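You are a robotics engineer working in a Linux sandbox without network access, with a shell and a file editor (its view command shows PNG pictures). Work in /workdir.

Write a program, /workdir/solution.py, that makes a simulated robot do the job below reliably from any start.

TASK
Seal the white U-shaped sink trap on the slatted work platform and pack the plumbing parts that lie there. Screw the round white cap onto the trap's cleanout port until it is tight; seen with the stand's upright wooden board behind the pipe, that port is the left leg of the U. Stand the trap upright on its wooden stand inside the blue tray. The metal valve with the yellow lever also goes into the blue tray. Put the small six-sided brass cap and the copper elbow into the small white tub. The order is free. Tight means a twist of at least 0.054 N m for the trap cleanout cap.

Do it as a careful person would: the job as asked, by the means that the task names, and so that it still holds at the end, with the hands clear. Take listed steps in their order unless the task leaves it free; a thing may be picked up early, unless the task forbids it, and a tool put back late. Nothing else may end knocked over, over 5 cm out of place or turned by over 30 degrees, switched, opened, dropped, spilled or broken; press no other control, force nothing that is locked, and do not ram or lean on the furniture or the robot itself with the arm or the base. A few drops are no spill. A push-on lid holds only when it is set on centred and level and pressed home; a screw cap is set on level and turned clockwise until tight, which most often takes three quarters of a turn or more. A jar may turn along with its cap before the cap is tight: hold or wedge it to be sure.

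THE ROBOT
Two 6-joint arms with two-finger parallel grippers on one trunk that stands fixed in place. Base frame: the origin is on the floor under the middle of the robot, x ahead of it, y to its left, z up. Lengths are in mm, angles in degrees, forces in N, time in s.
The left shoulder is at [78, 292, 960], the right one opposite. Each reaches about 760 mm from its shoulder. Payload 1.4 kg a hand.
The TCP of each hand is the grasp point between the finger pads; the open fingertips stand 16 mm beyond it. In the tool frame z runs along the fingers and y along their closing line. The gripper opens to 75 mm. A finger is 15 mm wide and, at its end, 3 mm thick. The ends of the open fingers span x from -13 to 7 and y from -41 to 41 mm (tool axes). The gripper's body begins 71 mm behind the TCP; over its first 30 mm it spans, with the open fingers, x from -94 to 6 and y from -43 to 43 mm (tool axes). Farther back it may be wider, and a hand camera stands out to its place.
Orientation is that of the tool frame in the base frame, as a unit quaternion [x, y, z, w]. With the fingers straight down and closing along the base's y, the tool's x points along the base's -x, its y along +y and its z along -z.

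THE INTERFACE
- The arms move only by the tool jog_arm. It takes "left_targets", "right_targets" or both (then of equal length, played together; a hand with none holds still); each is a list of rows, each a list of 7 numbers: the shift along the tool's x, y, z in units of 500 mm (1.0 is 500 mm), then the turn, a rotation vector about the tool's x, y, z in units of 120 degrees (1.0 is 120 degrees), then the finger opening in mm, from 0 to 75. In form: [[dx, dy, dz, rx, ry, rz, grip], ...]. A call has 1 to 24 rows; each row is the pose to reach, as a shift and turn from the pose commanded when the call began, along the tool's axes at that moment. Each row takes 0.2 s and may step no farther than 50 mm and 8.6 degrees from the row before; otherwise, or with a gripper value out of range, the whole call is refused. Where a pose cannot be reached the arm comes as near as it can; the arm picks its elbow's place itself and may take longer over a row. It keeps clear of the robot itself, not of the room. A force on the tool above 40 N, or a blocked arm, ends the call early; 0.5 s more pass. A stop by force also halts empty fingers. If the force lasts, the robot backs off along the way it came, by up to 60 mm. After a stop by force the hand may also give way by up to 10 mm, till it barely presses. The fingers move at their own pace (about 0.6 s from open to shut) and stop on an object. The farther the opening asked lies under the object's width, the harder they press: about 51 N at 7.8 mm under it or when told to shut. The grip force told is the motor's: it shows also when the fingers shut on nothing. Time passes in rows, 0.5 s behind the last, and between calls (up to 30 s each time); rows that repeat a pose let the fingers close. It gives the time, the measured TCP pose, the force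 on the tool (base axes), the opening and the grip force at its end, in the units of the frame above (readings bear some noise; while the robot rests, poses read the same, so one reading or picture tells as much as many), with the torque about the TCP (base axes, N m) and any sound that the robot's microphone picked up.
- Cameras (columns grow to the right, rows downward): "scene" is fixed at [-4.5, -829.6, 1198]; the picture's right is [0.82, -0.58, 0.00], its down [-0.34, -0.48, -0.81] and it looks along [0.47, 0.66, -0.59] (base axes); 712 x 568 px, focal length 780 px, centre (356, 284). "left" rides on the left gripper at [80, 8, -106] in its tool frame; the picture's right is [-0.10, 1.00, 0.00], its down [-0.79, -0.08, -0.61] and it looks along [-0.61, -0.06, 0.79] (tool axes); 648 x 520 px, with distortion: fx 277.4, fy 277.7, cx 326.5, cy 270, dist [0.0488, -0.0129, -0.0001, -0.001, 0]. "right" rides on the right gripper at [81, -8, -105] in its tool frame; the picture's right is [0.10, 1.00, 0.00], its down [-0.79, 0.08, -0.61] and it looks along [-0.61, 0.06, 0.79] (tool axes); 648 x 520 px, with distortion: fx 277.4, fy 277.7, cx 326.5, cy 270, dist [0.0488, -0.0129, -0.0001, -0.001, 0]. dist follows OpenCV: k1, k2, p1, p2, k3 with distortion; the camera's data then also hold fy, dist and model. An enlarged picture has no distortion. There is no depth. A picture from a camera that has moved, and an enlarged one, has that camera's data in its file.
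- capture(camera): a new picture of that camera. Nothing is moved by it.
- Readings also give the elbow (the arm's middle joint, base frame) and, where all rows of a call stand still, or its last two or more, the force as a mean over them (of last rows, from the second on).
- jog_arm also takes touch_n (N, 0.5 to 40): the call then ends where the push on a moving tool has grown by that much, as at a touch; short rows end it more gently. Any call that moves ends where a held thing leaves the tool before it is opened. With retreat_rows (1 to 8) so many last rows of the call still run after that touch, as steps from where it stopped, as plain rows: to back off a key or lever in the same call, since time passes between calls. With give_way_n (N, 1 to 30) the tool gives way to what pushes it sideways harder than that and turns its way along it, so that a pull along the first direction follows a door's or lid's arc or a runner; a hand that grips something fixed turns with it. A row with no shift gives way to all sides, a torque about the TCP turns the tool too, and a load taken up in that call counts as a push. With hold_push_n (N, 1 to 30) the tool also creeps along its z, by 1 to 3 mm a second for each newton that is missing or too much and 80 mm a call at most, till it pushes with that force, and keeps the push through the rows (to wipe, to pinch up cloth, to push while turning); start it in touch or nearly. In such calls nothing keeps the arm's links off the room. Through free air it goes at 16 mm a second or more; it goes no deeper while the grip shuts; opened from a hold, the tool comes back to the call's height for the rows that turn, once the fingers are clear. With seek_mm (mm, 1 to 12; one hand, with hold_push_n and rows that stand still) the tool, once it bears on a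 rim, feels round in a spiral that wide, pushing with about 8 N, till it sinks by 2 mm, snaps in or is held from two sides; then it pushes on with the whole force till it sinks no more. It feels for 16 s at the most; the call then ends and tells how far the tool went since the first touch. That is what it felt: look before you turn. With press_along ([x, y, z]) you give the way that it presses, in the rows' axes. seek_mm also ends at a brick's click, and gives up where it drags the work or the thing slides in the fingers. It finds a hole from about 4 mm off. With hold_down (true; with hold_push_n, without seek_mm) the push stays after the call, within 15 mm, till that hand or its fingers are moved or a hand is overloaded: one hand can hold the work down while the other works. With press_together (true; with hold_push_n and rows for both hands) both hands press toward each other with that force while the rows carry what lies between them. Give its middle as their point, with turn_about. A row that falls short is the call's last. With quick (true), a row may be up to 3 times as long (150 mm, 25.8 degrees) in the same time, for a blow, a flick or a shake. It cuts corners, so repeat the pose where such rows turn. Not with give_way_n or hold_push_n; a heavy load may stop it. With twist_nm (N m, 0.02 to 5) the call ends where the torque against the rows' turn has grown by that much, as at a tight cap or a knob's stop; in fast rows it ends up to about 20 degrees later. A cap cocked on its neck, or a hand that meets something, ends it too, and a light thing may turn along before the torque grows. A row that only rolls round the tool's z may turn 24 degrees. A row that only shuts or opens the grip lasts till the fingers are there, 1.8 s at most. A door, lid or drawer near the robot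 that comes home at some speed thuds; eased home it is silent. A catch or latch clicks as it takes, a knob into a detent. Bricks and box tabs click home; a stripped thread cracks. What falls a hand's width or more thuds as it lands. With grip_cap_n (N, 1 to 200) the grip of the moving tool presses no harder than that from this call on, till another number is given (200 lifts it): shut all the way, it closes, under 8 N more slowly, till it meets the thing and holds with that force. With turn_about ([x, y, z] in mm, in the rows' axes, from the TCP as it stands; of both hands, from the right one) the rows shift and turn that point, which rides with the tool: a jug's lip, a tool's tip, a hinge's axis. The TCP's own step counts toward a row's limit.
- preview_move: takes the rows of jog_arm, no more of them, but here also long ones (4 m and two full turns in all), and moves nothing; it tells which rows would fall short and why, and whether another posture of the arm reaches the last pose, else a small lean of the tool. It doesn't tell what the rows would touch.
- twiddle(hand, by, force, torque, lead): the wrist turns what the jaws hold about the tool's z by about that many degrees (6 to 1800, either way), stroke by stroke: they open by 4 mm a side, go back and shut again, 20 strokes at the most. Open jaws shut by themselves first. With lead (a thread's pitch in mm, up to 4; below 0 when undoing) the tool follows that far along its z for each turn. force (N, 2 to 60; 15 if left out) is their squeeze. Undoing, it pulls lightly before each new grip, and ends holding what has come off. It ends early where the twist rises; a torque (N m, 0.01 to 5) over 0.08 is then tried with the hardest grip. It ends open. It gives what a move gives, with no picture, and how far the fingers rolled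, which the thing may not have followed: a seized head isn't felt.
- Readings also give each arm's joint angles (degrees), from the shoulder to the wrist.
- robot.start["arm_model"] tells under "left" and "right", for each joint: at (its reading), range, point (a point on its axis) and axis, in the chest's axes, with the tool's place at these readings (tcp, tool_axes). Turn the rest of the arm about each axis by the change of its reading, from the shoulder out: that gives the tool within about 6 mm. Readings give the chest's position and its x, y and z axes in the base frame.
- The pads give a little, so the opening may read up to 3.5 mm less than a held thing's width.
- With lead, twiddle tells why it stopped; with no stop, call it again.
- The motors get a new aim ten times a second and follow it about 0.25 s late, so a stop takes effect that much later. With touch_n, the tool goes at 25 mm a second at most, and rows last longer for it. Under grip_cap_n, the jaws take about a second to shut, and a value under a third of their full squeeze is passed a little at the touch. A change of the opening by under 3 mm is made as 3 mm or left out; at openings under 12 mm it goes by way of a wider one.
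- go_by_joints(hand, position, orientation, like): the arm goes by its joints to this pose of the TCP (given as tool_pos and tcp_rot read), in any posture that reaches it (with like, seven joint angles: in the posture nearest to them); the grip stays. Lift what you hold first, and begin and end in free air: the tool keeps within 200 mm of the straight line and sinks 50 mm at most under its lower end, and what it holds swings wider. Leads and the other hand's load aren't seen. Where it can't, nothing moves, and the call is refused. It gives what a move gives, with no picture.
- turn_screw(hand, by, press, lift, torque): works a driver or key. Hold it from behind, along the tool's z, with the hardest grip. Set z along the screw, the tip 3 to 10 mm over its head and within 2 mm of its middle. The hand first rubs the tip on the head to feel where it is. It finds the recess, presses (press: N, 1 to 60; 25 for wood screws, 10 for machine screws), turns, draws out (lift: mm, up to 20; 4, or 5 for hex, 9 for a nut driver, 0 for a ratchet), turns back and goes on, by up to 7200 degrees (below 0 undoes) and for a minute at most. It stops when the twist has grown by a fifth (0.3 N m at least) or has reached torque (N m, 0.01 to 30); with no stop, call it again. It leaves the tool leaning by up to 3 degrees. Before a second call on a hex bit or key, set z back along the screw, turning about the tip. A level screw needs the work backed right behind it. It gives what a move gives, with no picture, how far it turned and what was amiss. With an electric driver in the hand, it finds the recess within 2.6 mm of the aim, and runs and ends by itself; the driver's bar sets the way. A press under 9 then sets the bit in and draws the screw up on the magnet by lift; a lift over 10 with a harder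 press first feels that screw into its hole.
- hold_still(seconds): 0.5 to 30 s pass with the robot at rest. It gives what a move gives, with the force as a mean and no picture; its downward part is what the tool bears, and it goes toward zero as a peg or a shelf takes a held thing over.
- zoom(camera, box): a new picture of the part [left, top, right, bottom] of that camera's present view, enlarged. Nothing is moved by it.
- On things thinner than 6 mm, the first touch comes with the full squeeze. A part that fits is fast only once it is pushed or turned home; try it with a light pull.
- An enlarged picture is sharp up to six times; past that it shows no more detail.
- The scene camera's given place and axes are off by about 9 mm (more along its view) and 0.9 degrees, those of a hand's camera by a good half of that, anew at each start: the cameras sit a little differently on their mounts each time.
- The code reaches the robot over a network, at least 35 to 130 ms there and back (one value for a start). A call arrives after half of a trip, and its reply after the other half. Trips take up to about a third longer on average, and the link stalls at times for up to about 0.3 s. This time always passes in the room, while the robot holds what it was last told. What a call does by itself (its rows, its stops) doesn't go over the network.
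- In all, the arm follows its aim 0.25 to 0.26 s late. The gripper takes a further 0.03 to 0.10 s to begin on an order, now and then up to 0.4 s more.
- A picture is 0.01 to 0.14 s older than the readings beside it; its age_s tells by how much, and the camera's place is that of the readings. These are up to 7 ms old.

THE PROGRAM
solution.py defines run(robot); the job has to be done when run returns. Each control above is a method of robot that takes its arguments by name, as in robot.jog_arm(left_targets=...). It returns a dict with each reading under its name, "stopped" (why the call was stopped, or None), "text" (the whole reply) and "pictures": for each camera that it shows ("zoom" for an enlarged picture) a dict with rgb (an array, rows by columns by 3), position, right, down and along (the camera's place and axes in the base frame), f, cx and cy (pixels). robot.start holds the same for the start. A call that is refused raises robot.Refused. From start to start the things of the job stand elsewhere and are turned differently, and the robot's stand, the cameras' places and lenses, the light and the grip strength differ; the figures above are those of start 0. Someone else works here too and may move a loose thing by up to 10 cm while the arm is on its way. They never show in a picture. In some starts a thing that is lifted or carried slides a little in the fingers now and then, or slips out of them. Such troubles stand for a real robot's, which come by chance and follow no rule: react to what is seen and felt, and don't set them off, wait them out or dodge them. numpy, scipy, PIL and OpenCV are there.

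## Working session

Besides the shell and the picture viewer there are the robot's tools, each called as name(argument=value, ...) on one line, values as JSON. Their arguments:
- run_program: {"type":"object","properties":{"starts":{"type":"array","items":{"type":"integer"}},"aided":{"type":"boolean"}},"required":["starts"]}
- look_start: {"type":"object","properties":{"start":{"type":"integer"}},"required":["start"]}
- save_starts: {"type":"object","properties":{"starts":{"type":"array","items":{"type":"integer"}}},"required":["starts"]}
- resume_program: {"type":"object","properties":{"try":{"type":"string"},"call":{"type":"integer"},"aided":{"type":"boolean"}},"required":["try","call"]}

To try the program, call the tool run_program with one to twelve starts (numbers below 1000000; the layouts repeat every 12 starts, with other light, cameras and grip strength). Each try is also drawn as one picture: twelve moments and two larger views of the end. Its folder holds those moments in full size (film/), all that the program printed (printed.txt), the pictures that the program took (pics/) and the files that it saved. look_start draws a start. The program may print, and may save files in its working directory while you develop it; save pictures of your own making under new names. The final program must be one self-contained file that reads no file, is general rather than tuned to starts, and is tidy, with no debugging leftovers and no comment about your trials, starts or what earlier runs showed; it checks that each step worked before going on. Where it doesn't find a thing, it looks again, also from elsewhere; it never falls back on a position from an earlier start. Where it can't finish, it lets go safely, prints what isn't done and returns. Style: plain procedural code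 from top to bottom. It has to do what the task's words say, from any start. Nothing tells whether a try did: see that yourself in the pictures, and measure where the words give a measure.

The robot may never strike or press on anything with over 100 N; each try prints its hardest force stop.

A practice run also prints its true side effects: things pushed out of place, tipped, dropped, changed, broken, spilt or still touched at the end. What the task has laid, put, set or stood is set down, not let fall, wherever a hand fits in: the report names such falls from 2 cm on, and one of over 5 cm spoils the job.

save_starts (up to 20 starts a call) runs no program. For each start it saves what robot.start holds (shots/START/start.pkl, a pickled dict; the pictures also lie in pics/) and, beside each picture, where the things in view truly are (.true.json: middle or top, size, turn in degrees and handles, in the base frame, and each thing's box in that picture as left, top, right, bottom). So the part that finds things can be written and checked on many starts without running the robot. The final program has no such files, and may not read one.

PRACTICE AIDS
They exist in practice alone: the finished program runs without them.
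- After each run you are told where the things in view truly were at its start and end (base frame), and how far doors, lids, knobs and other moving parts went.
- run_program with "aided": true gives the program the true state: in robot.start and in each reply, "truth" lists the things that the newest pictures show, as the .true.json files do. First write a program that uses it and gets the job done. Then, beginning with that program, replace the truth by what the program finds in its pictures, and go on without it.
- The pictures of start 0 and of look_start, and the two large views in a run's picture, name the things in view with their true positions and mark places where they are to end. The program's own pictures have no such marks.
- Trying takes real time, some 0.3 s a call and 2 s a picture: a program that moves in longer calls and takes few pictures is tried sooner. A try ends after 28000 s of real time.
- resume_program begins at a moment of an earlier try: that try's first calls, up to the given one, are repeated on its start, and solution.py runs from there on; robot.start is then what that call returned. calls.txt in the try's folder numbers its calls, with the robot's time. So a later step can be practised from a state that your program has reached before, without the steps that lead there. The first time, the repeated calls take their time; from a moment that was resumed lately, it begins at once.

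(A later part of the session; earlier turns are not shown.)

```bash
cd /workdir; cat src/a_geometry.py src/b_vision.py
```

```text
"""Cap the sink trap and pack the plumbing parts.

Poses are 4x4 matrices in the platform's frame: the origin is in the middle of its
top, x runs across the slats away from the robot, z is up. Units are mm and degrees.
Every hand picture is matched to the slats, which corrects the arm's own readings.
"""
from functools import cache

import cv2
import numpy as np
from numpy.linalg import inv, norm
from scipy.spatial import ConvexHull
from scipy.spatial.transform import Rotation

SIDE = {"left": 1, "right": -1}
ARMS = {}        # hand -> calibration and present state
THINGS = {}      # name -> pose where it was last seen
CHECKED = set()  # things whose pose a later picture has borne out
SCREWING = {}    # the cap's pose on the trap, how far it is turned, and whether it is tight


class Trouble(Exception):
    """A step did not work."""


# ---------------------------------------------------------------- geometry

def shift(x, y, z):
    offset = np.stack(np.broadcast_arrays(x, y, z), -1)
    pose = np.tile(np.eye(4), offset.shape[:-1] + (1, 1))
    pose[..., :3, 3] = offset
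    return pose


def turn(axis, degrees):
    angle = np.radians(degrees)
    i, j = ("xyz".index(axis) + 1) % 3, ("xyz".index(axis) + 2) % 3
    pose = np.tile(np.eye(4), np.shape(angle) + (1, 1))
    pose[..., i, i] = pose[..., j, j] = np.cos(angle)
    pose[..., j, i], pose[..., i, j] = np.sin(angle), -np.sin(angle)
    return pose


def motion(vector):
    """Pose of a shift and a rotation vector."""
    vector = np.asarray(vector, float)
    pose = shift(vector[..., 0], vector[..., 1], vector[..., 2])
    pose[..., :3, :3] = Rotation.from_rotvec(vector[..., 3:6], degrees=True).as_matrix()
    return pose


def between(first, second):
    """Shift and rotation vector from one pose to another, in the axes of the first."""
    step = inv(first) @ second
    spin = Rotation.from_matrix(step[..., :3, :3]).as_rotvec(degrees=True)
    return np.concatenate([step[..., :3, 3], spin], -1)


def apply(pose, points):
    return points @ np.swapaxes(pose[..., :3, :3], -1, -2) + pose[..., None, :3, 3]


def yaw_of(pose):
    return np.degrees(np.arctan2(pose[1, 0], pose[0, 0]))


def upright(pose, z):
    """The pose made level and set to this height."""
    return shift(pose[0, 3], pose[1, 3], z) @ turn("z", yaw_of(pose))


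def grid(*axes):
    """All combinations of the given values, one flat array for each axis."""
    return [values.ravel() for values in np.meshgrid(*axes, indexing="ij")]


def unit(vectors):
    return vectors / np.maximum(norm(vectors, axis=-1, keepdims=True), 1e-9)


def ramp(value, low, high):
    return np.clip((value - low) / (high - low), 0, 1)


# ---------------------------------------------------------------- shapes

def box(x, y, z):
    return np.stack(grid(x, y, z), -1).astype(float)


def prism(sides, radius, z, x=0, phase=0):
    angle, height = grid(np.radians(phase + 360 * np.arange(sides) / sides), z)
    return np.stack([x + radius * np.cos(angle), radius * np.sin(angle), height], -1)


def rounded_box(half_x, half_y, radius, z):
    corners = prism(16, radius, z, phase=11.25)
    return corners + np.sign(corners) * [half_x - radius, half_y - radius, 0]


def laid(points, z):
    """An upright shape laid along x with its axis at height z."""
    return points[:, [2, 0, 1]] + [0, 0, z]


def bend(radius, bore, angles):
    """Convex pieces of a pipe that curves round the z axis."""
    ring = prism(16, bore, [0], x=radius)[:, [0, 2, 1]]
    rings = apply(turn("z", angles), ring)
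    return [np.vstack(pair) for pair in zip(rings, rings[1:])]


def inside(planes, points, margin):
    return (points @ planes[:, :3].T + planes[:, 3] < margin).all(-1)


def make_shape(parts, spacing, **facts):
    """Edge samples and bounding planes of a list of (convex part, colour)."""
    hulls = [ConvexHull(corners) for corners, _ in parts]
    planes = [np.unique(hull.equations.round(4), axis=0) for hull in hulls]
    points, directions, faces, joined = [], [], [], []
    for hull, (corners, colour) in zip(hulls, parts):
        first = len(points)
        for face, corner in zip(*grid(range(len(hull.simplices)), range(3))):
            pair = hull.equations[[face, hull.neighbors[face, corner]]]
            if face < hull.neighbors[face, corner] and pair[0, :3] @ pair[1, :3] < 0.9999:
                start, end = corners[np.delete(hull.simplices[face], corner)]
                count = max(1, round(norm(end - start) / spacing))
                points += [start + (end - start) * (k + 0.5) / count for k in range(count)]
                directions += [unit(end - start)] * count
                faces += [pair] * count
        seams = np.zeros(len(points) - first, bool)
        for other, (other_corners, other_colour) in zip(planes, parts):
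            if other_corners is not corners and other_colour == colour:
                seams |= inside(other, np.array(points[first:]), 0.2)
        joined += list(seams)
    keep = ~np.array(joined)
    return dict(parts=parts, planes=planes, points=np.array(points)[keep],
                directions=np.array(directions)[keep], faces=np.array(faces)[keep], **facts)


def hidden(shape, eye, points):
    """Which points lie behind a part of the shape, seen from the eye."""
    behind = np.zeros(len(points), bool)
    for planes in shape["planes"]:
        near = points @ planes[:, :3].T + planes[:, 3] + 0.4
        far = planes[:, :3] @ eye + planes[:, 3] + 0.4
        crossing = near / np.where(abs(near - far) < 1e-9, 1e-9, near - far)
        enter = np.where(near > far, crossing, 0).max(1).clip(0)
        behind |= enter < np.where(near <= far, crossing, 1).min(1)
    return behind


def outline(shape, eye):
    """Points and directions of the silhouette and the sharp edges seen from the eye."""
    faces = shape["faces"]
    facing = faces[..., :3] @ eye + faces[..., 3] > 0
    sharp = (faces[:, 0, :3] * faces[:, 1, :3]).sum(-1) < 0.45
    chosen = np.flatnonzero((facing[:, 0] != facing[:, 1]) | (facing.all(1) & sharp))
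    chosen = chosen[~hidden(shape, eye, shape["points"][chosen])]
    return shape["points"][chosen], shape["directions"][chosen]


def container_shape(half_x, half_y, height, wall, colour, spacing):
    parts = [(rounded_box(half_x, half_y, 6, (0, height)), colour),
             (rounded_box(half_x - wall, half_y - wall, 3, (height - 0.2, height + 0.05)), "hollow")]
    return make_shape(parts, spacing, colour=colour, band=(3, height - 3), repeat=180,
                      room=(half_x - wall, half_y - wall))


def trap_shape(cap=None):
    """The trap on its stand; cap is the pose of the white cap on it, if it is on."""
    parts = [(box((-77.5, 62.5), (-50, 50), (0, 10)), "wood"),
             (box((-37, 77.5), (22.5, 32.5), (10, 84)), "wood")]
    for x, socket in ((PORT_X, (90, PORT_Z)), (47.5, (95, 120))):
        parts += [(prism(24, 21, socket, x), "white"),
                  (prism(24, 18.8, (socket[1] - 0.2, socket[1] + 0.05), x), "hollow"),
                  (prism(16, 19, (57, socket[0]), x), "white"),
                  (box((x - 23, x + 23), (-22.5, 22.5), (67, 75)), "clamp")]
    for piece in bend(27.5, 19, np.arange(180, 361, 30)):
        parts.append((piece[:, [0, 2, 1]] + [20, 0, 57], "white"))
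    if cap is not None:
        parts.append((apply(cap, CAP), "white"))
    return make_shape(parts, 4, colour="white", band=(96, 118), repeat=360)


def valve_shape():
    ball = np.vstack([prism(16, 17.5 * np.sqrt(1 - k * k), [23.5 * k]) for k in np.linspace(-0.75, 0.75, 7)])
    parts = [(laid(prism(6, 15.7, (17.5 * end, 42.5 * end), phase=30), 17.8), "yellow") for end in (-1, 1)]
    parts += [(laid(prism(16, 8.5, (42.3 * end, 42.55 * end)), 17.8), "hollow") for end in (-1, 1)]
    parts += [(laid(ball, 17.8), "steel"), (prism(12, 8, (30, 46)), "steel"), (prism(6, 5.8, (46, 52)), "steel"),
              (rounded_box(14, 8.6, 4, (48, 53)) + [28, 0, 0], "yellow")]
    return make_shape(parts, 2.5, colour="yellow", band=(14, 26), repeat=360)


def elbow_shape():
    socket = laid(prism(16, 12.5, (-24, -11.2)), 12.5) + [0, 11.2, 0]
    neck = laid(prism(16, 11.9, (-11.2, -3.8)), 12.5) + [0, 11.2, 0]
    pieces = [socket, socket[:, [1, 0, 2]], neck, neck[:, [1, 0, 2]]]
    pieces += [piece + [-3.8, -3.8, 12.5] for piece in bend(15, 11.9, np.arange(0, 91, 30))]
    return make_shape([(piece, "copper") for piece in pieces], 2.5, colour="copper", band=(10, 15), repeat=360)


PORT_X, PORT_Z = -7.5, 130  # mouth of the cleanout port on the trap
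FLOOR = 3                   # height of the containers' floors
CAP = prism(8, 27, (0, 18))
SHAPES = {
    "tray": container_shape(119.5, 79.5, 60, 4, "blue", 6),
    "tub": container_shape(49.5, 39.5, 50, 3, "white", 4),
    "trap": trap_shape(),
    "valve": valve_shape(),
    "elbow": elbow_shape(),
    "white cap": make_shape([(CAP, "white")], 2.5, colour="white", band=(2, 16), repeat=45),
    "brass cap": make_shape([(prism(6, 14.7, (0, 20), phase=30), "yellow")], 2, colour="yellow", band=(2, 18),
                            repeat=60),
}
SLATS, SLAT_HALF, PLATFORM_HALF = 48.6 * np.arange(-3, 4), 18.8, (165, 500)

# One finger in the tool's axes, y counted from its pad.
FINGER_OUTLINE = np.array([[7.7, 21.9, -51.5], [7, 6.4, -12.9], [6.5, 1.9, 14.6], [4.6, 0, 16], [-5.7, 0, 15.9],
                           [-18.1, -0.2, 0.6], [-32, 0.7, -15.5], [-49.2, 1.6, -36.4]])
FINGER = [np.vstack([box((-5.7, 6.5), (0, 2), [16]), box((-30, 7), (0, 6.4), [-13])]),
          np.vstack([box((-30, 7), (0, 6.4), [-13]), box((-62, 8), (0, 22), [-51]), box((-72, 8), (0, 23), [-62])]),
          box((-94, 8), (0, 23), (-71, -62))]


def gripper_parts(opening):
    fingers = [(part + [0, opening / 2, 0]) * [1, side, 1] for part in FINGER for side in (-1, 1)]
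    return fingers + [box((-94, 10), (-43, 43), (-115, -66))]


@cache
def hand_points(opening):
    """Points on the edges of the gripper, the wrist, and the camera with its stalk."""
    camera = apply(shift(87, 0, -115) @ turn("y", -38), box((-13, 13), (-21, 21), (-13, 13)))
    parts = gripper_parts(opening) + [camera, box((0, 80), (-14, 14), (-131, -119)), prism(6, 36, (-240, -115), -44)]
    return make_shape([(part, "black") for part in parts], 8)["points"]


# ---------------------------------------------------------------- kinematics

JOINT_LOW = np.array([-110, -86, 17, -86.5, -86, -116.5])
JOINT_HIGH = np.array([110, 116, 168, 86.5, 86, 116.5])
TRUNK = 158  # the forearm's end has to stay this far ahead of the arm's base

# An arm's calibration: pose of its base, joint offsets, sag under gravity, and present play.
CALIBRATION_GUESS = np.r_[np.zeros(12), 0, 0, 0, 0.8, 0.3, 0, np.zeros(6)]
CALIBRATION_SPREAD = np.r_[80, 15, 15, 1.2, 1.2, 2.5, 0.1, 2, 2, 2.5, 2, 2, 0.01, 0.5, 0.5, 0.5, 0.3, 0.01,
                           0.05, 0.12, 0.15, 0.25, 0.25, 0.3]


def chain(joints):
    """Pose of the TCP relative to the arm's base."""
    yaw, shoulder, elbow, pitch, swing, roll = np.moveaxis(joints, -1, 0)
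    return (turn("z", yaw) @ shift(20, 0, 0) @ turn("y", shoulder - 90) @ shift(264, 0, 0) @ turn("y", elbow)
            @ shift(245, 0, 60) @ turn("y", pitch) @ shift(74, 0, 0) @ turn("z", swing) @ turn("y", 90)
            @ turn("z", roll) @ shift(44, 0, 166.3))


def unchain(pose):
    """Joint angles for a pose relative to the arm's base; NaN beyond the arm's length."""
    wrist = pose @ [-44, 0, -166.3, 1]
    yaw = np.degrees(np.arctan2(wrist[..., 1], wrist[..., 0]))
    axes = turn("z", -yaw) @ pose
    swing = np.arcsin(np.clip(axes[..., 1, 2], -1, 1))
    dip = np.arctan2(-axes[..., 2, 2], axes[..., 0, 2])
    roll = np.arctan2(axes[..., 1, 0], axes[..., 1, 1])
    out = np.hypot(wrist[..., 0], wrist[..., 1]) - 20 - 74 * np.cos(dip)
    up = wrist[..., 2] + 74 * np.sin(dip)
    forearm = np.hypot(245, 60)
    cosine = (out ** 2 + up ** 2 - 264 ** 2 - forearm ** 2) / (2 * 264 * forearm)
    fold = np.arccos(np.where(abs(cosine) <= 1, cosine, np.nan))
    rise = np.arctan2(up, out) + np.arctan2(forearm * np.sin(fold), 264 + forearm * cosine)
    elbow = fold + np.arctan2(60, 245)
    return np.degrees(np.stack([np.radians(yaw), np.pi / 2 - rise, elbow, dip + rise - elbow, swing, roll], -1))


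def joint_error(joints, calibration):
    """True joint angles less the read ones."""
    _, shoulder, elbow, pitch, swing, _ = np.moveaxis(np.radians(joints), -1, 0)
    load = np.sin(np.stack([0 * swing, shoulder, shoulder + elbow, shoulder + elbow + pitch, -swing, 0 * swing], -1))
    return calibration[..., 6:12] + calibration[..., 12:18] * load + calibration[..., 18:]


def true_pose(joints, calibration):
    return motion(calibration[..., :6]) @ chain(joints + joint_error(joints, calibration))


def tool_pose(hand):
    return true_pose(ARMS[hand]["joints"], ARMS[hand]["calibration"])


def joints_for(hand, pose):
    """The readings at which the TCP truly has this pose."""
    calibration = ARMS[hand]["calibration"]
    joints = unchain(inv(motion(calibration[:6])) @ pose)
    return joints - joint_error(joints - joint_error(joints, calibration), calibration)


def slack(joints):
    """Degrees left to the nearest joint limit, or to the trunk; negative where the pose cannot be reached."""
    yaw, shoulder, elbow = np.moveaxis(np.radians(joints[..., :3]), -1, 0)
    ahead = np.cos(yaw) * (20 + 264 * np.sin(shoulder) + 245 * np.sin(shoulder + elbow) - 60 * np.cos(shoulder + elbow))
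    limits = np.minimum(joints - JOINT_LOW, JOINT_HIGH - joints).min(-1)
    return np.nan_to_num(np.minimum(limits, (ahead - TRUNK) / 2), nan=-99)


def pointing(position, yaw, tilt=0):
    """Tool pose with the fingers down, their tips swung out toward yaw by tilt."""
    return shift(*position) @ turn("z", yaw) @ turn("y", 180 - np.asarray(tilt, float))


# ---------------------------------------------------------------- pictures

def sample(image, pixels):
    flat = pixels.reshape(-1, 2).astype(np.float32)
    table = np.zeros((len(flat) // 512 + 1, 512, 2), np.float32)
    table.reshape(-1, 2)[:len(flat)] = flat
    values = cv2.remap(image, table, None, cv2.INTER_LINEAR).reshape(-1, *image.shape[2:])
    return values[:len(flat)].reshape(pixels.shape[:-1] + image.shape[2:])


def project(view, pose, points):
    """Pixels of points whose frame has this pose in the camera's axes."""
    local = apply(pose, points)
    return local[..., :2] / np.maximum(local[..., 2:], 5) * view["focal"] + view["centre"]


def paint(image, view, pose, parts, value, rim=0):
    """Fill the silhouettes of convex parts."""
    for corners in parts:
        if apply(pose, corners)[:, 2].min() > 5:
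            hull = cv2.convexHull(project(view, pose, corners).round().astype(np.int32))
            cv2.fillConvexPoly(image, hull, value)
            if rim:
                cv2.polylines(image, [hull], True, value, 2 * rim)


def make_view(picture):
    """The undistorted picture with the images that edges are sought in."""
    focal = np.array([picture["f"], picture.get("fy", picture["f"])])
< truncated lines 342-401 >
... state + np.vstack([0 * state, 1e-3 * np.eye(len(state))])
            misses = ((project(view, placing(probes), points) - targets) * normals).sum(-1)
            slopes = (misses[1:] - misses[0]) / 1e-3
            weighted = slopes * found / (noise * (1 + (misses[0] / (0.35 * reach)) ** 2)) ** 2
            known = weighted @ slopes.T + information
            state = state - np.linalg.solve(known, weighted @ misses[0] + information @ (state - expected))
        offsets = np.where(found, abs(misses[0]), 9)
    return state, known, offsets


def prior_of(expected, spread):
    return np.asarray(expected, float), np.diag(1 / np.square(spread))


# ---------------------------------------------------------------- calibration

def finger_edges(opening):
    points, directions = [], []
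    for side in (-1, 1):
        corners = ((FINGER_OUTLINE + [0, opening / 2, 0]) * [1, side, 1])[::side]
        for start, end in zip(corners, corners[1:]):
            for share in np.linspace(0.15, 0.85, int(norm(end - start) / 3) + 1):
                points.append(start + share * (end - start))
                directions.append(unit(end - start))
    return np.array(points), np.array(directions)


def calibrate_mount(hand, view):
    """Find where the camera sits on the gripper from the outline of the open fingers."""
    arm = ARMS[hand]
    edges = finger_edges(arm["opening"])
    sideways = np.arange(-15, 15.1, 1.5)
    shifts = np.stack(grid(sideways, sideways, np.arange(-36, 36.1, 3), [0], [0], [0]), -1)

    def placing(state):
        return motion(state) @ inv(arm["mount"])

    normals = edge_pixels(view, placing(np.zeros(6)), *edges)[1]
    merit = np.clip(contrast(view["dark"], project(view, placing(shifts), edges[0]), normals, 2.5), -0.5, 0.5)
    state, _, offsets = fit_edges(view, view["dark"], 0.1, lambda pose: edges, placing, shifts[merit.mean(1).argmax()],
                                  prior_of(np.zeros(6), [4, 4, 10, 0.35, 0.35, 0.35]), (2, 1.5, 1, 1), 0.7)
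    if (offsets < 0.7).sum() < 0.6 * len(edges[0]):
        raise Trouble(f"the {hand} fingers are not recognised in their picture")
    arm["mount"] = inv(placing(state))


def slat_edges(eye):
    """The slats' long edges that show well from the eye, directed so that the wood lies on the same side of each."""
    slat, side, angle = grid(SLATS, (-1, 1), np.radians(np.arange(-70, 70.1, 1.25)))
    x = slat + side * SLAT_HALF
    y = eye[1] + np.hypot(x - eye[0], eye[2]) * np.tan(angle)
    near = side * (eye[0] - x) > 0  # a rounded edge shows lower on the camera's side
    keep = (abs(y) < PLATFORM_HALF[1] - 5) & (abs(x - eye[0]) < 3.2 * eye[2]) & ~(near & (abs(x) > SLATS[-1]))
    return np.stack([x, y, -1.0 - near], -1)[keep], np.outer(side, [0, 1, 0])[keep]


def search_platform(view, camera):
    """Rough camera pose over the slats, for a camera known to some degrees and a platform somewhere ahead."""
    slopes = np.stack([cv2.Sobel(view["warmth"], cv2.CV_32F, *order) for order in ((1, 0), (0, 1))], -1)
    size = norm(slopes, axis=-1) * view["clear"]
    rows, columns = np.nonzero(size > np.percentile(size, 90))
    pixels, across = np.stack([columns, rows], -1)[::4], unit(slopes[rows, columns])[::4]
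    rays, beside, ahead = (np.c_[(p - view["centre"]) / view["focal"], np.ones(len(p))] @ camera[:3, :3].T
                           for p in (pixels, pixels + across[:, ::-1] * [-1, 1], pixels + across))
    planes = unit(np.cross(rays, beside))
    useful = (abs(planes[:, 1]) < 0.2) & (unit(rays)[:, 2] < -0.3)
    rays, rising = rays[useful], np.sign(((ahead - rays) * planes).sum(-1) * planes[:, 0])[useful]
    slat, side = grid(SLATS, (-1, 1))
    comb = np.exp(-0.5 * ((np.arange(-200, 201, 2)[:, None] - slat - side * SLAT_HALF) / 2.5) ** 2) @ -side
    tilts = np.arange(-7, 7.1, 1.75)
    best = -np.inf, camera
    for spin in motion(np.stack(grid([0], [0], [0], tilts, tilts, np.arange(-7, 7.1, 0.875)), -1)):
        x = camera[0, 3] - camera[2, 3] * (rays @ spin[0, :3]) / (rays @ spin[2, :3])
        votes = np.correlate(np.bincount(np.clip(x / 2 + 176.5, 0, 352).astype(int), rising, 353)[1:-1], comb)
        if votes.max() > best[0]:
            place = camera[:3, 3] - [2 * votes.argmax() - 150, 0, 0]
            best = votes.max(), shift(*place) @ spin @ shift(*-camera[:3, 3]) @ camera
    return best[1]


def platform_middle(view, camera):
    """The x and y of the middle of the slats, for a camera that may be out by whole slats and along them."""
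    xs, ys = (SLATS[1] - SLATS[0]) * np.arange(-5, 6), np.arange(-800, 801, 4)
    slat, y, side = grid(xs, ys, (-1, 1))
    pixels, normals = edge_pixels(view, inv(camera), np.stack([slat + side * SLAT_HALF, y, 0 * y - 1], -1),
                                  np.outer(side, [0, 1, 0]))
    steps = np.clip(contrast(view["warmth"], pixels, normals, 1.2), -0.1, 0.1) - 0.015
    votes = (steps * sample(view["clear"], pixels)).reshape(len(xs), len(ys), 2).sum(-1)
    votes = cv2.blur(votes, (PLATFORM_HALF[1] // 2 + 1, len(SLATS)), borderType=cv2.BORDER_CONSTANT)
    i, j = np.unravel_index(votes.argmax(), votes.shape)
    return xs[i], ys[j]


def align(hand, view):
    """Match the picture to the slats, update the arm's calibration and set the view's camera pose."""
    arm, bare = ARMS[hand], dict(view, clear=view["clear"].copy())
    expected, doubt = arm["calibration"].copy(), arm["doubt"].copy()
    expected[18:] = doubt[18:] = doubt[:, 18:] = 0
    doubt[18:, 18:] = np.diag(CALIBRATION_SPREAD[18:] ** 2)
    doubt[:3, :3] += np.diag([0.1, 1, 0.1])

    def placing(state):
        return inv(true_pose(arm["joints"], state) @ arm["mount"])

    def fit(state, reaches=(14, 8, 4, 3)):
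        state, known, offsets = fit_edges(bare, view["warmth"], 0.08, lambda pose: slat_edges(inv(pose)[:3, 3]),
                                          placing, state, (expected, inv(doubt)), reaches, 3)
        matched = (offsets < 0.8).sum()
        return state, known, matched * (matched > max(40, 0.45 * (offsets < 9).sum()))

    camera = inv(placing(expected))
    if arm["aligned"]:
        for name in THINGS.keys() - {arm["held"]}:
            paint(bare["clear"], view, inv(camera) @ THINGS[name], corners_of(name), 0, 2)
        draws = np.random.default_rng(0).normal(size=(1000, len(expected))) * np.linspace(0, 1.5, 1000)[:, None]
        guesses = expected + draws @ np.linalg.cholesky(doubt).T
        points, directions = slat_edges(camera[:3, 3])
        pixels, normals = edge_pixels(view, inv(camera), points, directions)
        seen = np.flatnonzero(sample(bare["clear"], pixels) > 0.99)[::3]
        steps = contrast(view["warmth"], project(view, placing(guesses), points[seen]), normals[seen], 1.5)
        best = guesses[steps.clip(-0.2, 0.2).sum(1).argmax()]
        state, known, matched = max(fit(expected), fit(best, (4, 3, 2, 2)), key=lambda result: result[2])
    else:
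        rough = search_platform(view, camera) @ inv(camera) @ motion(expected[:6])
        state, known, matched = fit(np.r_[between(np.eye(4), rough), expected[6:]])
        if matched:
            state[:2] -= platform_middle(view, inv(placing(state)))
            expected[1] = state[1]
            state, known, matched = fit(state)
    if matched:
        arm.update(calibration=state, doubt=inv(known), aligned=True)
    view.update(aligned=bool(matched), camera=tool_pose(hand) @ arm["mount"])


# ---------------------------------------------------------------- finding things

RARITY = dict(white=0, blue=0.7, yellow=1, copper=1)  # how surely a colour belongs to a thing


def add_colours(hand, view):
    """How much each pixel looks like each material (0 to 1), judged against the platform's wood."""
    tint = view["tone"] - view["tone"][..., 1:2] * np.float32([1, 0, 1])
    slat, x, y = grid(SLATS, (-10, 0, 10), np.arange(-490, 491, 4))
    pixels = project(view, inv(view["camera"]), np.stack([slat + x, y, 0 * y], -1))
    wood, woods = sample(tint, pixels[sample(view["clear"], pixels) > 0.99]), ARMS[hand]["woods"]
    if len(wood) and view["aligned"]:
        woods.append(np.median(wood[np.argsort(wood[:, 0] - wood[:, 2])[len(wood) // 4:]], axis=0))
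    if woods:
        usual, leeway = np.median(woods, axis=0), np.float32([0.03, 0.3, 0.03])
        tint -= np.clip(woods[-1], usual - leeway, usual + leeway)
    red, green, blue = cv2.split(cv2.GaussianBlur(tint, (0, 0), 0.8))
    cool = (blue - red) / 2
    view["colours"] = dict(
        white=ramp(cool, 0.05, 0.11) * ramp(cool, 0.33, 0.26) * ramp(green, -1.1, -0.7),
        blue=ramp(cool, 0.22, 0.34) * ramp(green, -2, -1.6),
        yellow=ramp(-blue - red, 0.04, 0.16) * ramp(-blue, 0.06, 0.16),
        copper=ramp(red + 0.4 * blue, 0.03, 0.09) * ramp(green, -1.6, -1.1))


def corners_of(name):
    return [corners for corners, _ in SHAPES[name]["parts"]]


def add_edge_maps(view):
    """For each of eight level directions, how much an edge of that direction lies near each pixel."""
    right, down = (cv2.Sobel(view["tone"], cv2.CV_32F, *order, scale=0.25) for order in ((1, 0), (0, 1)))
    xx, xy, yy = (cv2.GaussianBlur(product.sum(2), (0, 0), 0.7) for product in (right ** 2, right * down, down ** 2))
    angle = 0.5 * np.arctan2(2 * xy, xx - yy)
    rows, columns = np.indices(angle.shape)
    offset = (columns - view["centre"][0]) * np.cos(angle) + (rows - view["centre"][1]) * np.sin(angle)
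    planes = np.stack([np.cos(angle), np.sin(angle), -offset / view["focal"][0]], -1) @ view["camera"][:3, :3].T
    heading = np.arctan2(planes[..., 0], -planes[..., 1])
    strength = ramp(np.sqrt(np.hypot(xx - yy, 2 * xy)), 0.05, 0.16) * (1 - 0.5 * np.sin(heading) ** 60)
    width = 2 * int(np.clip(2.7 * view["focal"][0] / view["camera"][2, 3], 1, 4)) + 1
    spread = cv2.getStructuringElement(cv2.MORPH_ELLIPSE, (width, width))
    maps = [cv2.dilate((strength * np.cos(heading - k * np.pi / 8) ** 8).astype(np.float32), spread) for k in range(8)]
    view["edge maps"] = np.stack(maps, -1)


def candidates(view, name, count, area):
    """Upright poses within an area (x range, y range) that best match the picture's edges and colours."""
    shape, cell = SHAPES[name], 3
    points, directions = outline(shape, np.array([1.0, 1, 5000]))
    keep = np.flatnonzero(abs(directions[:, 2]) < 0.5)
    keep = keep[::len(keep) // 80 + 1]
    points, directions = points[keep], directions[keep]
    heights, level = np.unique(5 * np.round(points[:, 2] / 5), return_inverse=True)
    radius = norm(points[:, :2], axis=1).max() + 8
    pad = int(radius / cell) + 2
    xs, ys = (np.arange(low - pad * cell, high + pad * cell, cell) for low, high in area)

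    def layer(image, z):
        pixels = project(view, inv(view["camera"]), np.stack(grid(xs, ys, [z]), -1))
        clear = sample(view["clear"], pixels)[:, None]
        values = sample(image, pixels).reshape(len(pixels), -1) * clear + 0.4 * (1 - clear)
        return values.T.reshape(-1, len(xs), len(ys))

    colour = np.min([layer(view["colours"][shape["colour"]], z) for z in shape["band"]], axis=0)
    layers = np.vstack([layer(view["edge maps"], z) for z in heights] + [colour])
    windows = np.lib.stride_tricks.sliding_window_view((250 * layers).astype(np.uint8),
                                                       (len(xs) - 2 * pad, len(ys) - 2 * pad), (1, 2))
    spots = np.stack(grid(*[np.linspace(-radius, radius, 13)] * 2, [np.mean(shape["band"])]), -1)
    spots = spots[norm(spots[:, :2], axis=1) <= radius]
    coloured = [planes for planes, part in zip(shape["planes"], shape["parts"]) if part[1] == shape["colour"]]
    body, near = (np.any([inside(planes, spots, margin) for planes in coloured], axis=0) for margin in (-1, 2))
    weights = body / body.sum() - RARITY[shape["colour"]] * ~near / (~near).sum()
    spots, weights = spots[weights != 0], weights[weights != 0].astype(np.float32)
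    yaws = np.linspace(0, shape["repeat"], int(shape["repeat"] * radius / 380) + 1, endpoint=False)
    merits = []
    for yaw in yaws:
        i, j = (apply(turn("z", yaw), points)[:, :2] / cell + pad).round().astype(int).T
        heading = np.round((np.degrees(np.arctan2(directions[:, 1], directions[:, 0])) + yaw) / 22.5).astype(int)
        edges = windows[8 * level + heading % 8, i, j].sum(0, dtype=np.uint16) / len(i)
        i, j = (apply(turn("z", yaw), spots)[:, :2] / cell + pad).round().astype(int).T
        tint = np.tensordot(weights, windows[-1, i, j], 1) * (0.25 + RARITY[shape["colour"]])
        merits.append((edges + tint) / 250)
    merits, poses = np.array(merits), []
    while len(poses) < count and merits.max() > 0.6:
        k, i, j = np.unravel_index(merits.argmax(), merits.shape)
        poses.append(shift(xs[i + pad], ys[j + pad], 0) @ turn("z", yaws[k]))
        alike = abs((yaws - yaws[k] + shape["repeat"] / 2) % shape["repeat"] - shape["repeat"] / 2) <= 25
        merits[alike, max(i - 3, 0):i + 4, max(j - 3, 0):j + 4] = 0
    return poses


def fit_thing(view, name, pose, spread, reaches, frame=None):
    """Fit a thing's pose, letting it move by about spread in the given frame (its own by default).

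    Returns the pose, how well the picture bears it out (0 to 1), and the share of it that is in view.
    """
    shape = SHAPES[name]
    frame = pose if frame is None else frame

    def placing(state):
        return inv(view["camera"]) @ frame @ motion(state) @ inv(frame) @ pose

    def model(local):
        return outline(shape, inv(local)[:3, 3])

    likeness, rarity = view["colours"][shape["colour"]], RARITY[shape["colour"]]
    image = np.dstack([view["tone"] * (1 - 0.5 * rarity), likeness * (0.1 + 0.4 * rarity)])
    local = placing(fit_edges(view, image, 0.06, model, placing, np.zeros(6), prior_of(np.zeros(6), spread),
                              reaches, 1.5)[0])
    pixels, normals = edge_pixels(view, local, *model(local))
    seen = sample(view["clear"], pixels) > 0.99
    area = np.zeros_like(view["clear"])
    for corners, colour in sorted(shape["parts"], key=lambda part: -norm(apply(local, part[0]).mean(0))):
        if colour != "hollow":
            paint(area, view, local, [corners], int(colour == shape["colour"]))
    if seen.sum() < 8 or not (area * view["clear"]).any():
        return pose, 0, 0
    pixels, normals = pixels[seen], normals[seen]
    across = np.max([contrast(image, pixels + step * normals, normals) for step in (-0.8, 0, 0.8)], axis=0)
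    along = contrast(image, pixels, normals[:, ::-1] * [-1, 1])
    edges = ramp(across, 0.03, 0.12) * ramp(along / (across + 0.01), 0.65, 0.3)
    width = 2 * int(5 * view["focal"][0] / norm(local[:3, 3])) + 3
    ring = cv2.dilate(area, np.ones((width, width), np.uint8)) - area
    within, around = (np.average(likeness, weights=part * view["clear"] + 1e-9) for part in (area, ring))
    return view["camera"] @ local, edges.mean() * ramp(within - rarity * around, 0, 0.5 + 0.4 * rarity), seen.mean()
```

```bash
cd /workdir; sed -n 25,100p src/b_vision.py; cat src/c_arm.py
```

```text
                cv2.polylines(image, [hull], True, value, 2 * rim)


def make_view(picture):
    """The undistorted picture with the images that edges are sought in."""
    focal = np.array([picture["f"], picture.get("fy", picture["f"])])
    centre = np.array([picture["cx"], picture["cy"]])
    lens = np.array([[focal[0], 0, centre[0]], [0, focal[1], centre[1]], [0, 0, 1]])
    distortion = np.array(picture.get("dist", np.zeros(5)), float)
    rgb = np.asarray(picture["rgb"], np.float32)
    valid = cv2.undistort(np.ones(rgb.shape[:2], np.float32), lens, distortion)
    rgb = cv2.GaussianBlur(cv2.undistort(rgb, lens, distortion), (0, 0), 0.6)
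    warmth = rgb[..., 0] - 0.7 * rgb[..., 2]
    return dict(focal=focal, centre=centre, tone=np.log(rgb + 4), dark=-np.log(rgb.mean(2) + 10),
                warmth=warmth / max(np.percentile(warmth, 90), 10),
                clear=cv2.erode(valid, np.ones((7, 7), np.uint8), borderValue=0).round())


def contrast(image, pixels, normals, gap=0.8):
    """Step across an edge: signed in a grey image, its size in a colour image."""
    step = sample(image, pixels - gap * normals) - sample(image, pixels + gap * normals)
    return step if image.ndim == 2 else norm(step, axis=-1)


def edge_pixels(view, pose, points, directions):
    pixels = project(view, pose, points)
    along = unit(project(view, pose, points + 0.1 * directions) - pixels)
    return pixels, along[..., ::-1] * [-1, 1]


def nearest_edges(image, pixels, normals, reach, faint):
    """How far along each normal the picture's edge lies, and whether there is one."""
    steps = np.linspace(-1, 1, 25)
    strength = contrast(image, pixels[:, None] + (reach[:, None] * steps)[..., None] * normals[:, None],
                        normals[:, None])
    rows = np.arange(len(pixels))
    peak = (strength[:, 1:-1] >= strength[:, :-2]) & (strength[:, 1:-1] > strength[:, 2:])
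    merit = np.minimum(strength, 3 * faint + 0.2 * strength) * np.exp(-steps ** 2)
    best = np.where(peak, merit[:, 1:-1], -9).argmax(1) + 1
    before, top, after = (strength[rows, best + k] for k in (-1, 0, 1))
    fine = np.clip(0.5 * (before - after) / np.minimum(before - 2 * top + after, -1e-6), -1, 1)
    return reach * (steps[best] + fine / 12), peak.any(1) & (top > faint)


def fit_edges(view, image, faint, model, placing, state, prior, reaches, noise):
    """Adjust a state till the model's edges lie on the picture's.

    placing(state) is the model's pose in the camera's axes, model(pose) its edges, and prior the
    expected state with its information matrix. Returns the state, its information, and the offset
    in pixels of each edge point in view (9 where no edge is found).
    """
    expected, information = prior
    known, offsets = information, np.zeros(0)
    for reach in reaches:
        pose = placing(state)
        points, directions = model(pose)
        pixels, normals = edge_pixels(view, pose, points, directions)
        seen = sample(view["clear"], pixels) > 0.99
        if seen.sum() < 8:
            return state, information, np.zeros(0)
        points, pixels, normals = points[seen], pixels[seen], normals[seen]
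        reach = np.clip(reach * view["focal"][0] / apply(pose, points)[:, 2], 2.5, 24)
        offsets, found = nearest_edges(image, pixels, normals, reach, faint)
        targets = pixels + offsets[:, None] * normals
        for _ in range(3):
            probes = state + np.vstack([0 * state, 1e-3 * np.eye(len(state))])
            misses = ((project(view, placing(probes), points) - targets) * normals).sum(-1)
            slopes = (misses[1:] - misses[0]) / 1e-3
            weighted = slopes * found / (noise * (1 + (misses[0] / (0.35 * reach)) ** 2)) ** 2
            known = weighted @ slopes.T + information
            state = state - np.linalg.solve(known, weighted @ misses[0] + information @ (state - expected))
        offsets = np.where(found, abs(misses[0]), 9)
    return state, known, offsets


def prior_of(expected, spread):

# ---------------------------------------------------------------- moving the arms

FRICTION_LAG = np.array([0.2, 0.8, 0.3, 0.3, 0.35, 0.3])  # how far each joint trails
STIFFNESS = np.array([80, 80, 80, 10, 10, 10])            # of the joints, in N m per radian
EMPTY = 15                                                # fingers that shut farther than this hold nothing
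PLATFORM_GUESS = np.array([500, 0, 500])                  # in the base frame, where the search begins


def arm_base(hand):
    return shift(60, 300 * SIDE[hand], 960)


def read_arms(reply):
    for hand, side in SIDE.items():
        angles = reply[hand + "_joint angles"]
        joints = np.array([-side * angles[0], angles[1], angles[3], angles[4],
                           side * (angles[5] - 90), -side * angles[6]])
        pose = chain(joints)
        pose[:3, 3] = reply[hand + "_tool_pos"] - arm_base(hand)[:3, 3]
        finer = unchain(pose)
        ARMS[hand].update(joints=finer if abs(finer - joints).max() < 0.3 else joints,
                          opening=reply[hand + "_opening"], squeeze=reply[hand + "_finger_force"])


def set_up(start):
    THINGS.clear()
    CHECKED.clear()
    for hand in SIDE:
        calibration = CALIBRATION_GUESS.copy()
        calibration[:3] = arm_base(hand)[:3, 3] - PLATFORM_GUESS
        ARMS[hand] = dict(calibration=calibration, doubt=np.diag(CALIBRATION_SPREAD ** 2), aligned=False, grip=75,
                          command=None, heading=np.ones(6), load=0, held=None, woods=[])
    read_arms(start)
    for hand, arm in ARMS.items():
        picture = start["pictures"][hand]
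        camera = shift(*picture["position"])
        axes = np.array([picture["right"], picture["down"], picture["along"]], float).T
        camera[:3, :3] = Rotation.from_matrix(axes).as_matrix()
        arm["mount"] = inv(arm_base(hand) @ chain(arm["joints"])) @ camera


def jump(robot, hand, joints):
    """Go by the robot's own joint motion, which also makes the commanded pose known."""
    pose = arm_base(hand) @ chain(joints)
    read_arms(robot.go_by_joints(hand=hand, position=pose[:3, 3].tolist(),
                                 orientation=Rotation.from_matrix(pose[:3, :3]).as_quat().tolist()))
    ARMS[hand]["command"] = joints


def row_lengths(joints, pace, spin):
    steps = between(chain(joints[:-1]), chain(joints[1:]))
    return np.maximum(norm(steps[:, :3], axis=1) / pace, norm(steps[:, 3:], axis=1) / spin)


def send(robot, hand, commands):
    """Play joint commands as rows of jog_arm; returns the last reply."""
    arm = ARMS[hand]
    if arm["command"] is None:
        jump(robot, hand, arm["joints"])
    corners = np.vstack([arm["command"], commands])
    commands = np.vstack([np.linspace(a, b, int(length) + 2)[1:]
                          for a, b, length in zip(corners, corners[1:], row_lengths(corners, 45, 8))])
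    for first in range(0, len(commands), 24):
        part = commands[first:first + 24]
        rows = between(chain(arm["command"]), chain(part)) / np.repeat([500, 120], 3)
        reply = robot.jog_arm(**{hand + "_targets": np.c_[rows, [arm["grip"]] * len(rows)].tolist()})
        read_arms(reply)
        arm["command"] = part[-1]
        if reply["stopped"] or abs(arm["joints"] - part[-1]).max() > 6:
            arm["command"] = None
            break
    return reply


def sag(joints):
    """Degrees by which the joints give way to each newton that hangs on the TCP."""
    levers = np.degrees(chain(joints + 0.01 * np.eye(6))[:, 2, 3] - chain(joints)[2, 3]) / 10
    return np.degrees(levers / STIFFNESS)


def follow(robot, hand, path, pace=30):
    """Move through joint readings, leading each joint by what friction and load make it trail."""
    arm = ARMS[hand]
    corners = np.vstack([arm["joints"], path])
    fine = np.vstack([corners[0]] + [np.linspace(a, b, 5)[1:] for a, b in zip(corners, corners[1:])])
    travelled = np.r_[0, np.cumsum(row_lengths(fine, pace, 6) + 1e-6)]
    share = np.linspace(0, 1, int(1.4 * travelled[-1]) + 4)[1:]
    share = np.sin(np.pi / 2 * share) ** 1.5
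    commands, anchor = [], arm["joints"]
    for joints in np.stack([np.interp(share * travelled[-1], travelled, angles) for angles in fine.T], -1):
        moving = abs(joints - anchor) > 0.04
        arm["heading"] = np.where(moving, np.sign(joints - anchor), arm["heading"])
        anchor = np.where(moving, joints, anchor)
        commands.append(joints + arm["heading"] * FRICTION_LAG + arm["load"] * sag(joints))
    reply = send(robot, hand, commands)
    if arm["command"] is None:
        raise Trouble(f"the {hand} arm was held up ({reply['stopped']})")
    if arm["held"] and arm["opening"] < EMPTY:
        raise Trouble(f"the {arm['held']} has slipped out")
    return reply


def straight(start, end):
    """Poses along the straight way from one pose to another."""
    step = between(start, end)
    count = int(max(norm(step[:3]) / 10, norm(step[3:]) / 4)) + 1
    return start @ motion(np.linspace(0, 1, count + 1)[1:, None] * step)


def move(robot, hand, pose, pace=20, tolerance=3.0, free=True):
    """Move the TCP straight to a pose, and correct till it is there."""
    for _ in range(5):
        path = joints_for(hand, straight(tool_pose(hand), pose))
        if slack(path).min() < -1:
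            raise Trouble(f"the {hand} arm cannot reach")
        reply = follow(robot, hand, path, pace)
        miss = between(tool_pose(hand), pose)
        if norm(miss[:3]) + 1.5 * norm(miss[3:]) < tolerance or not free:
            break
    return reply


def set_grip(robot, hand, opening):
    arm = ARMS[hand]
    arm["grip"] = float(np.clip(opening, 0, 75))
    return send(robot, hand, [arm["joints"] if arm["command"] is None else arm["command"]] * 3)
```

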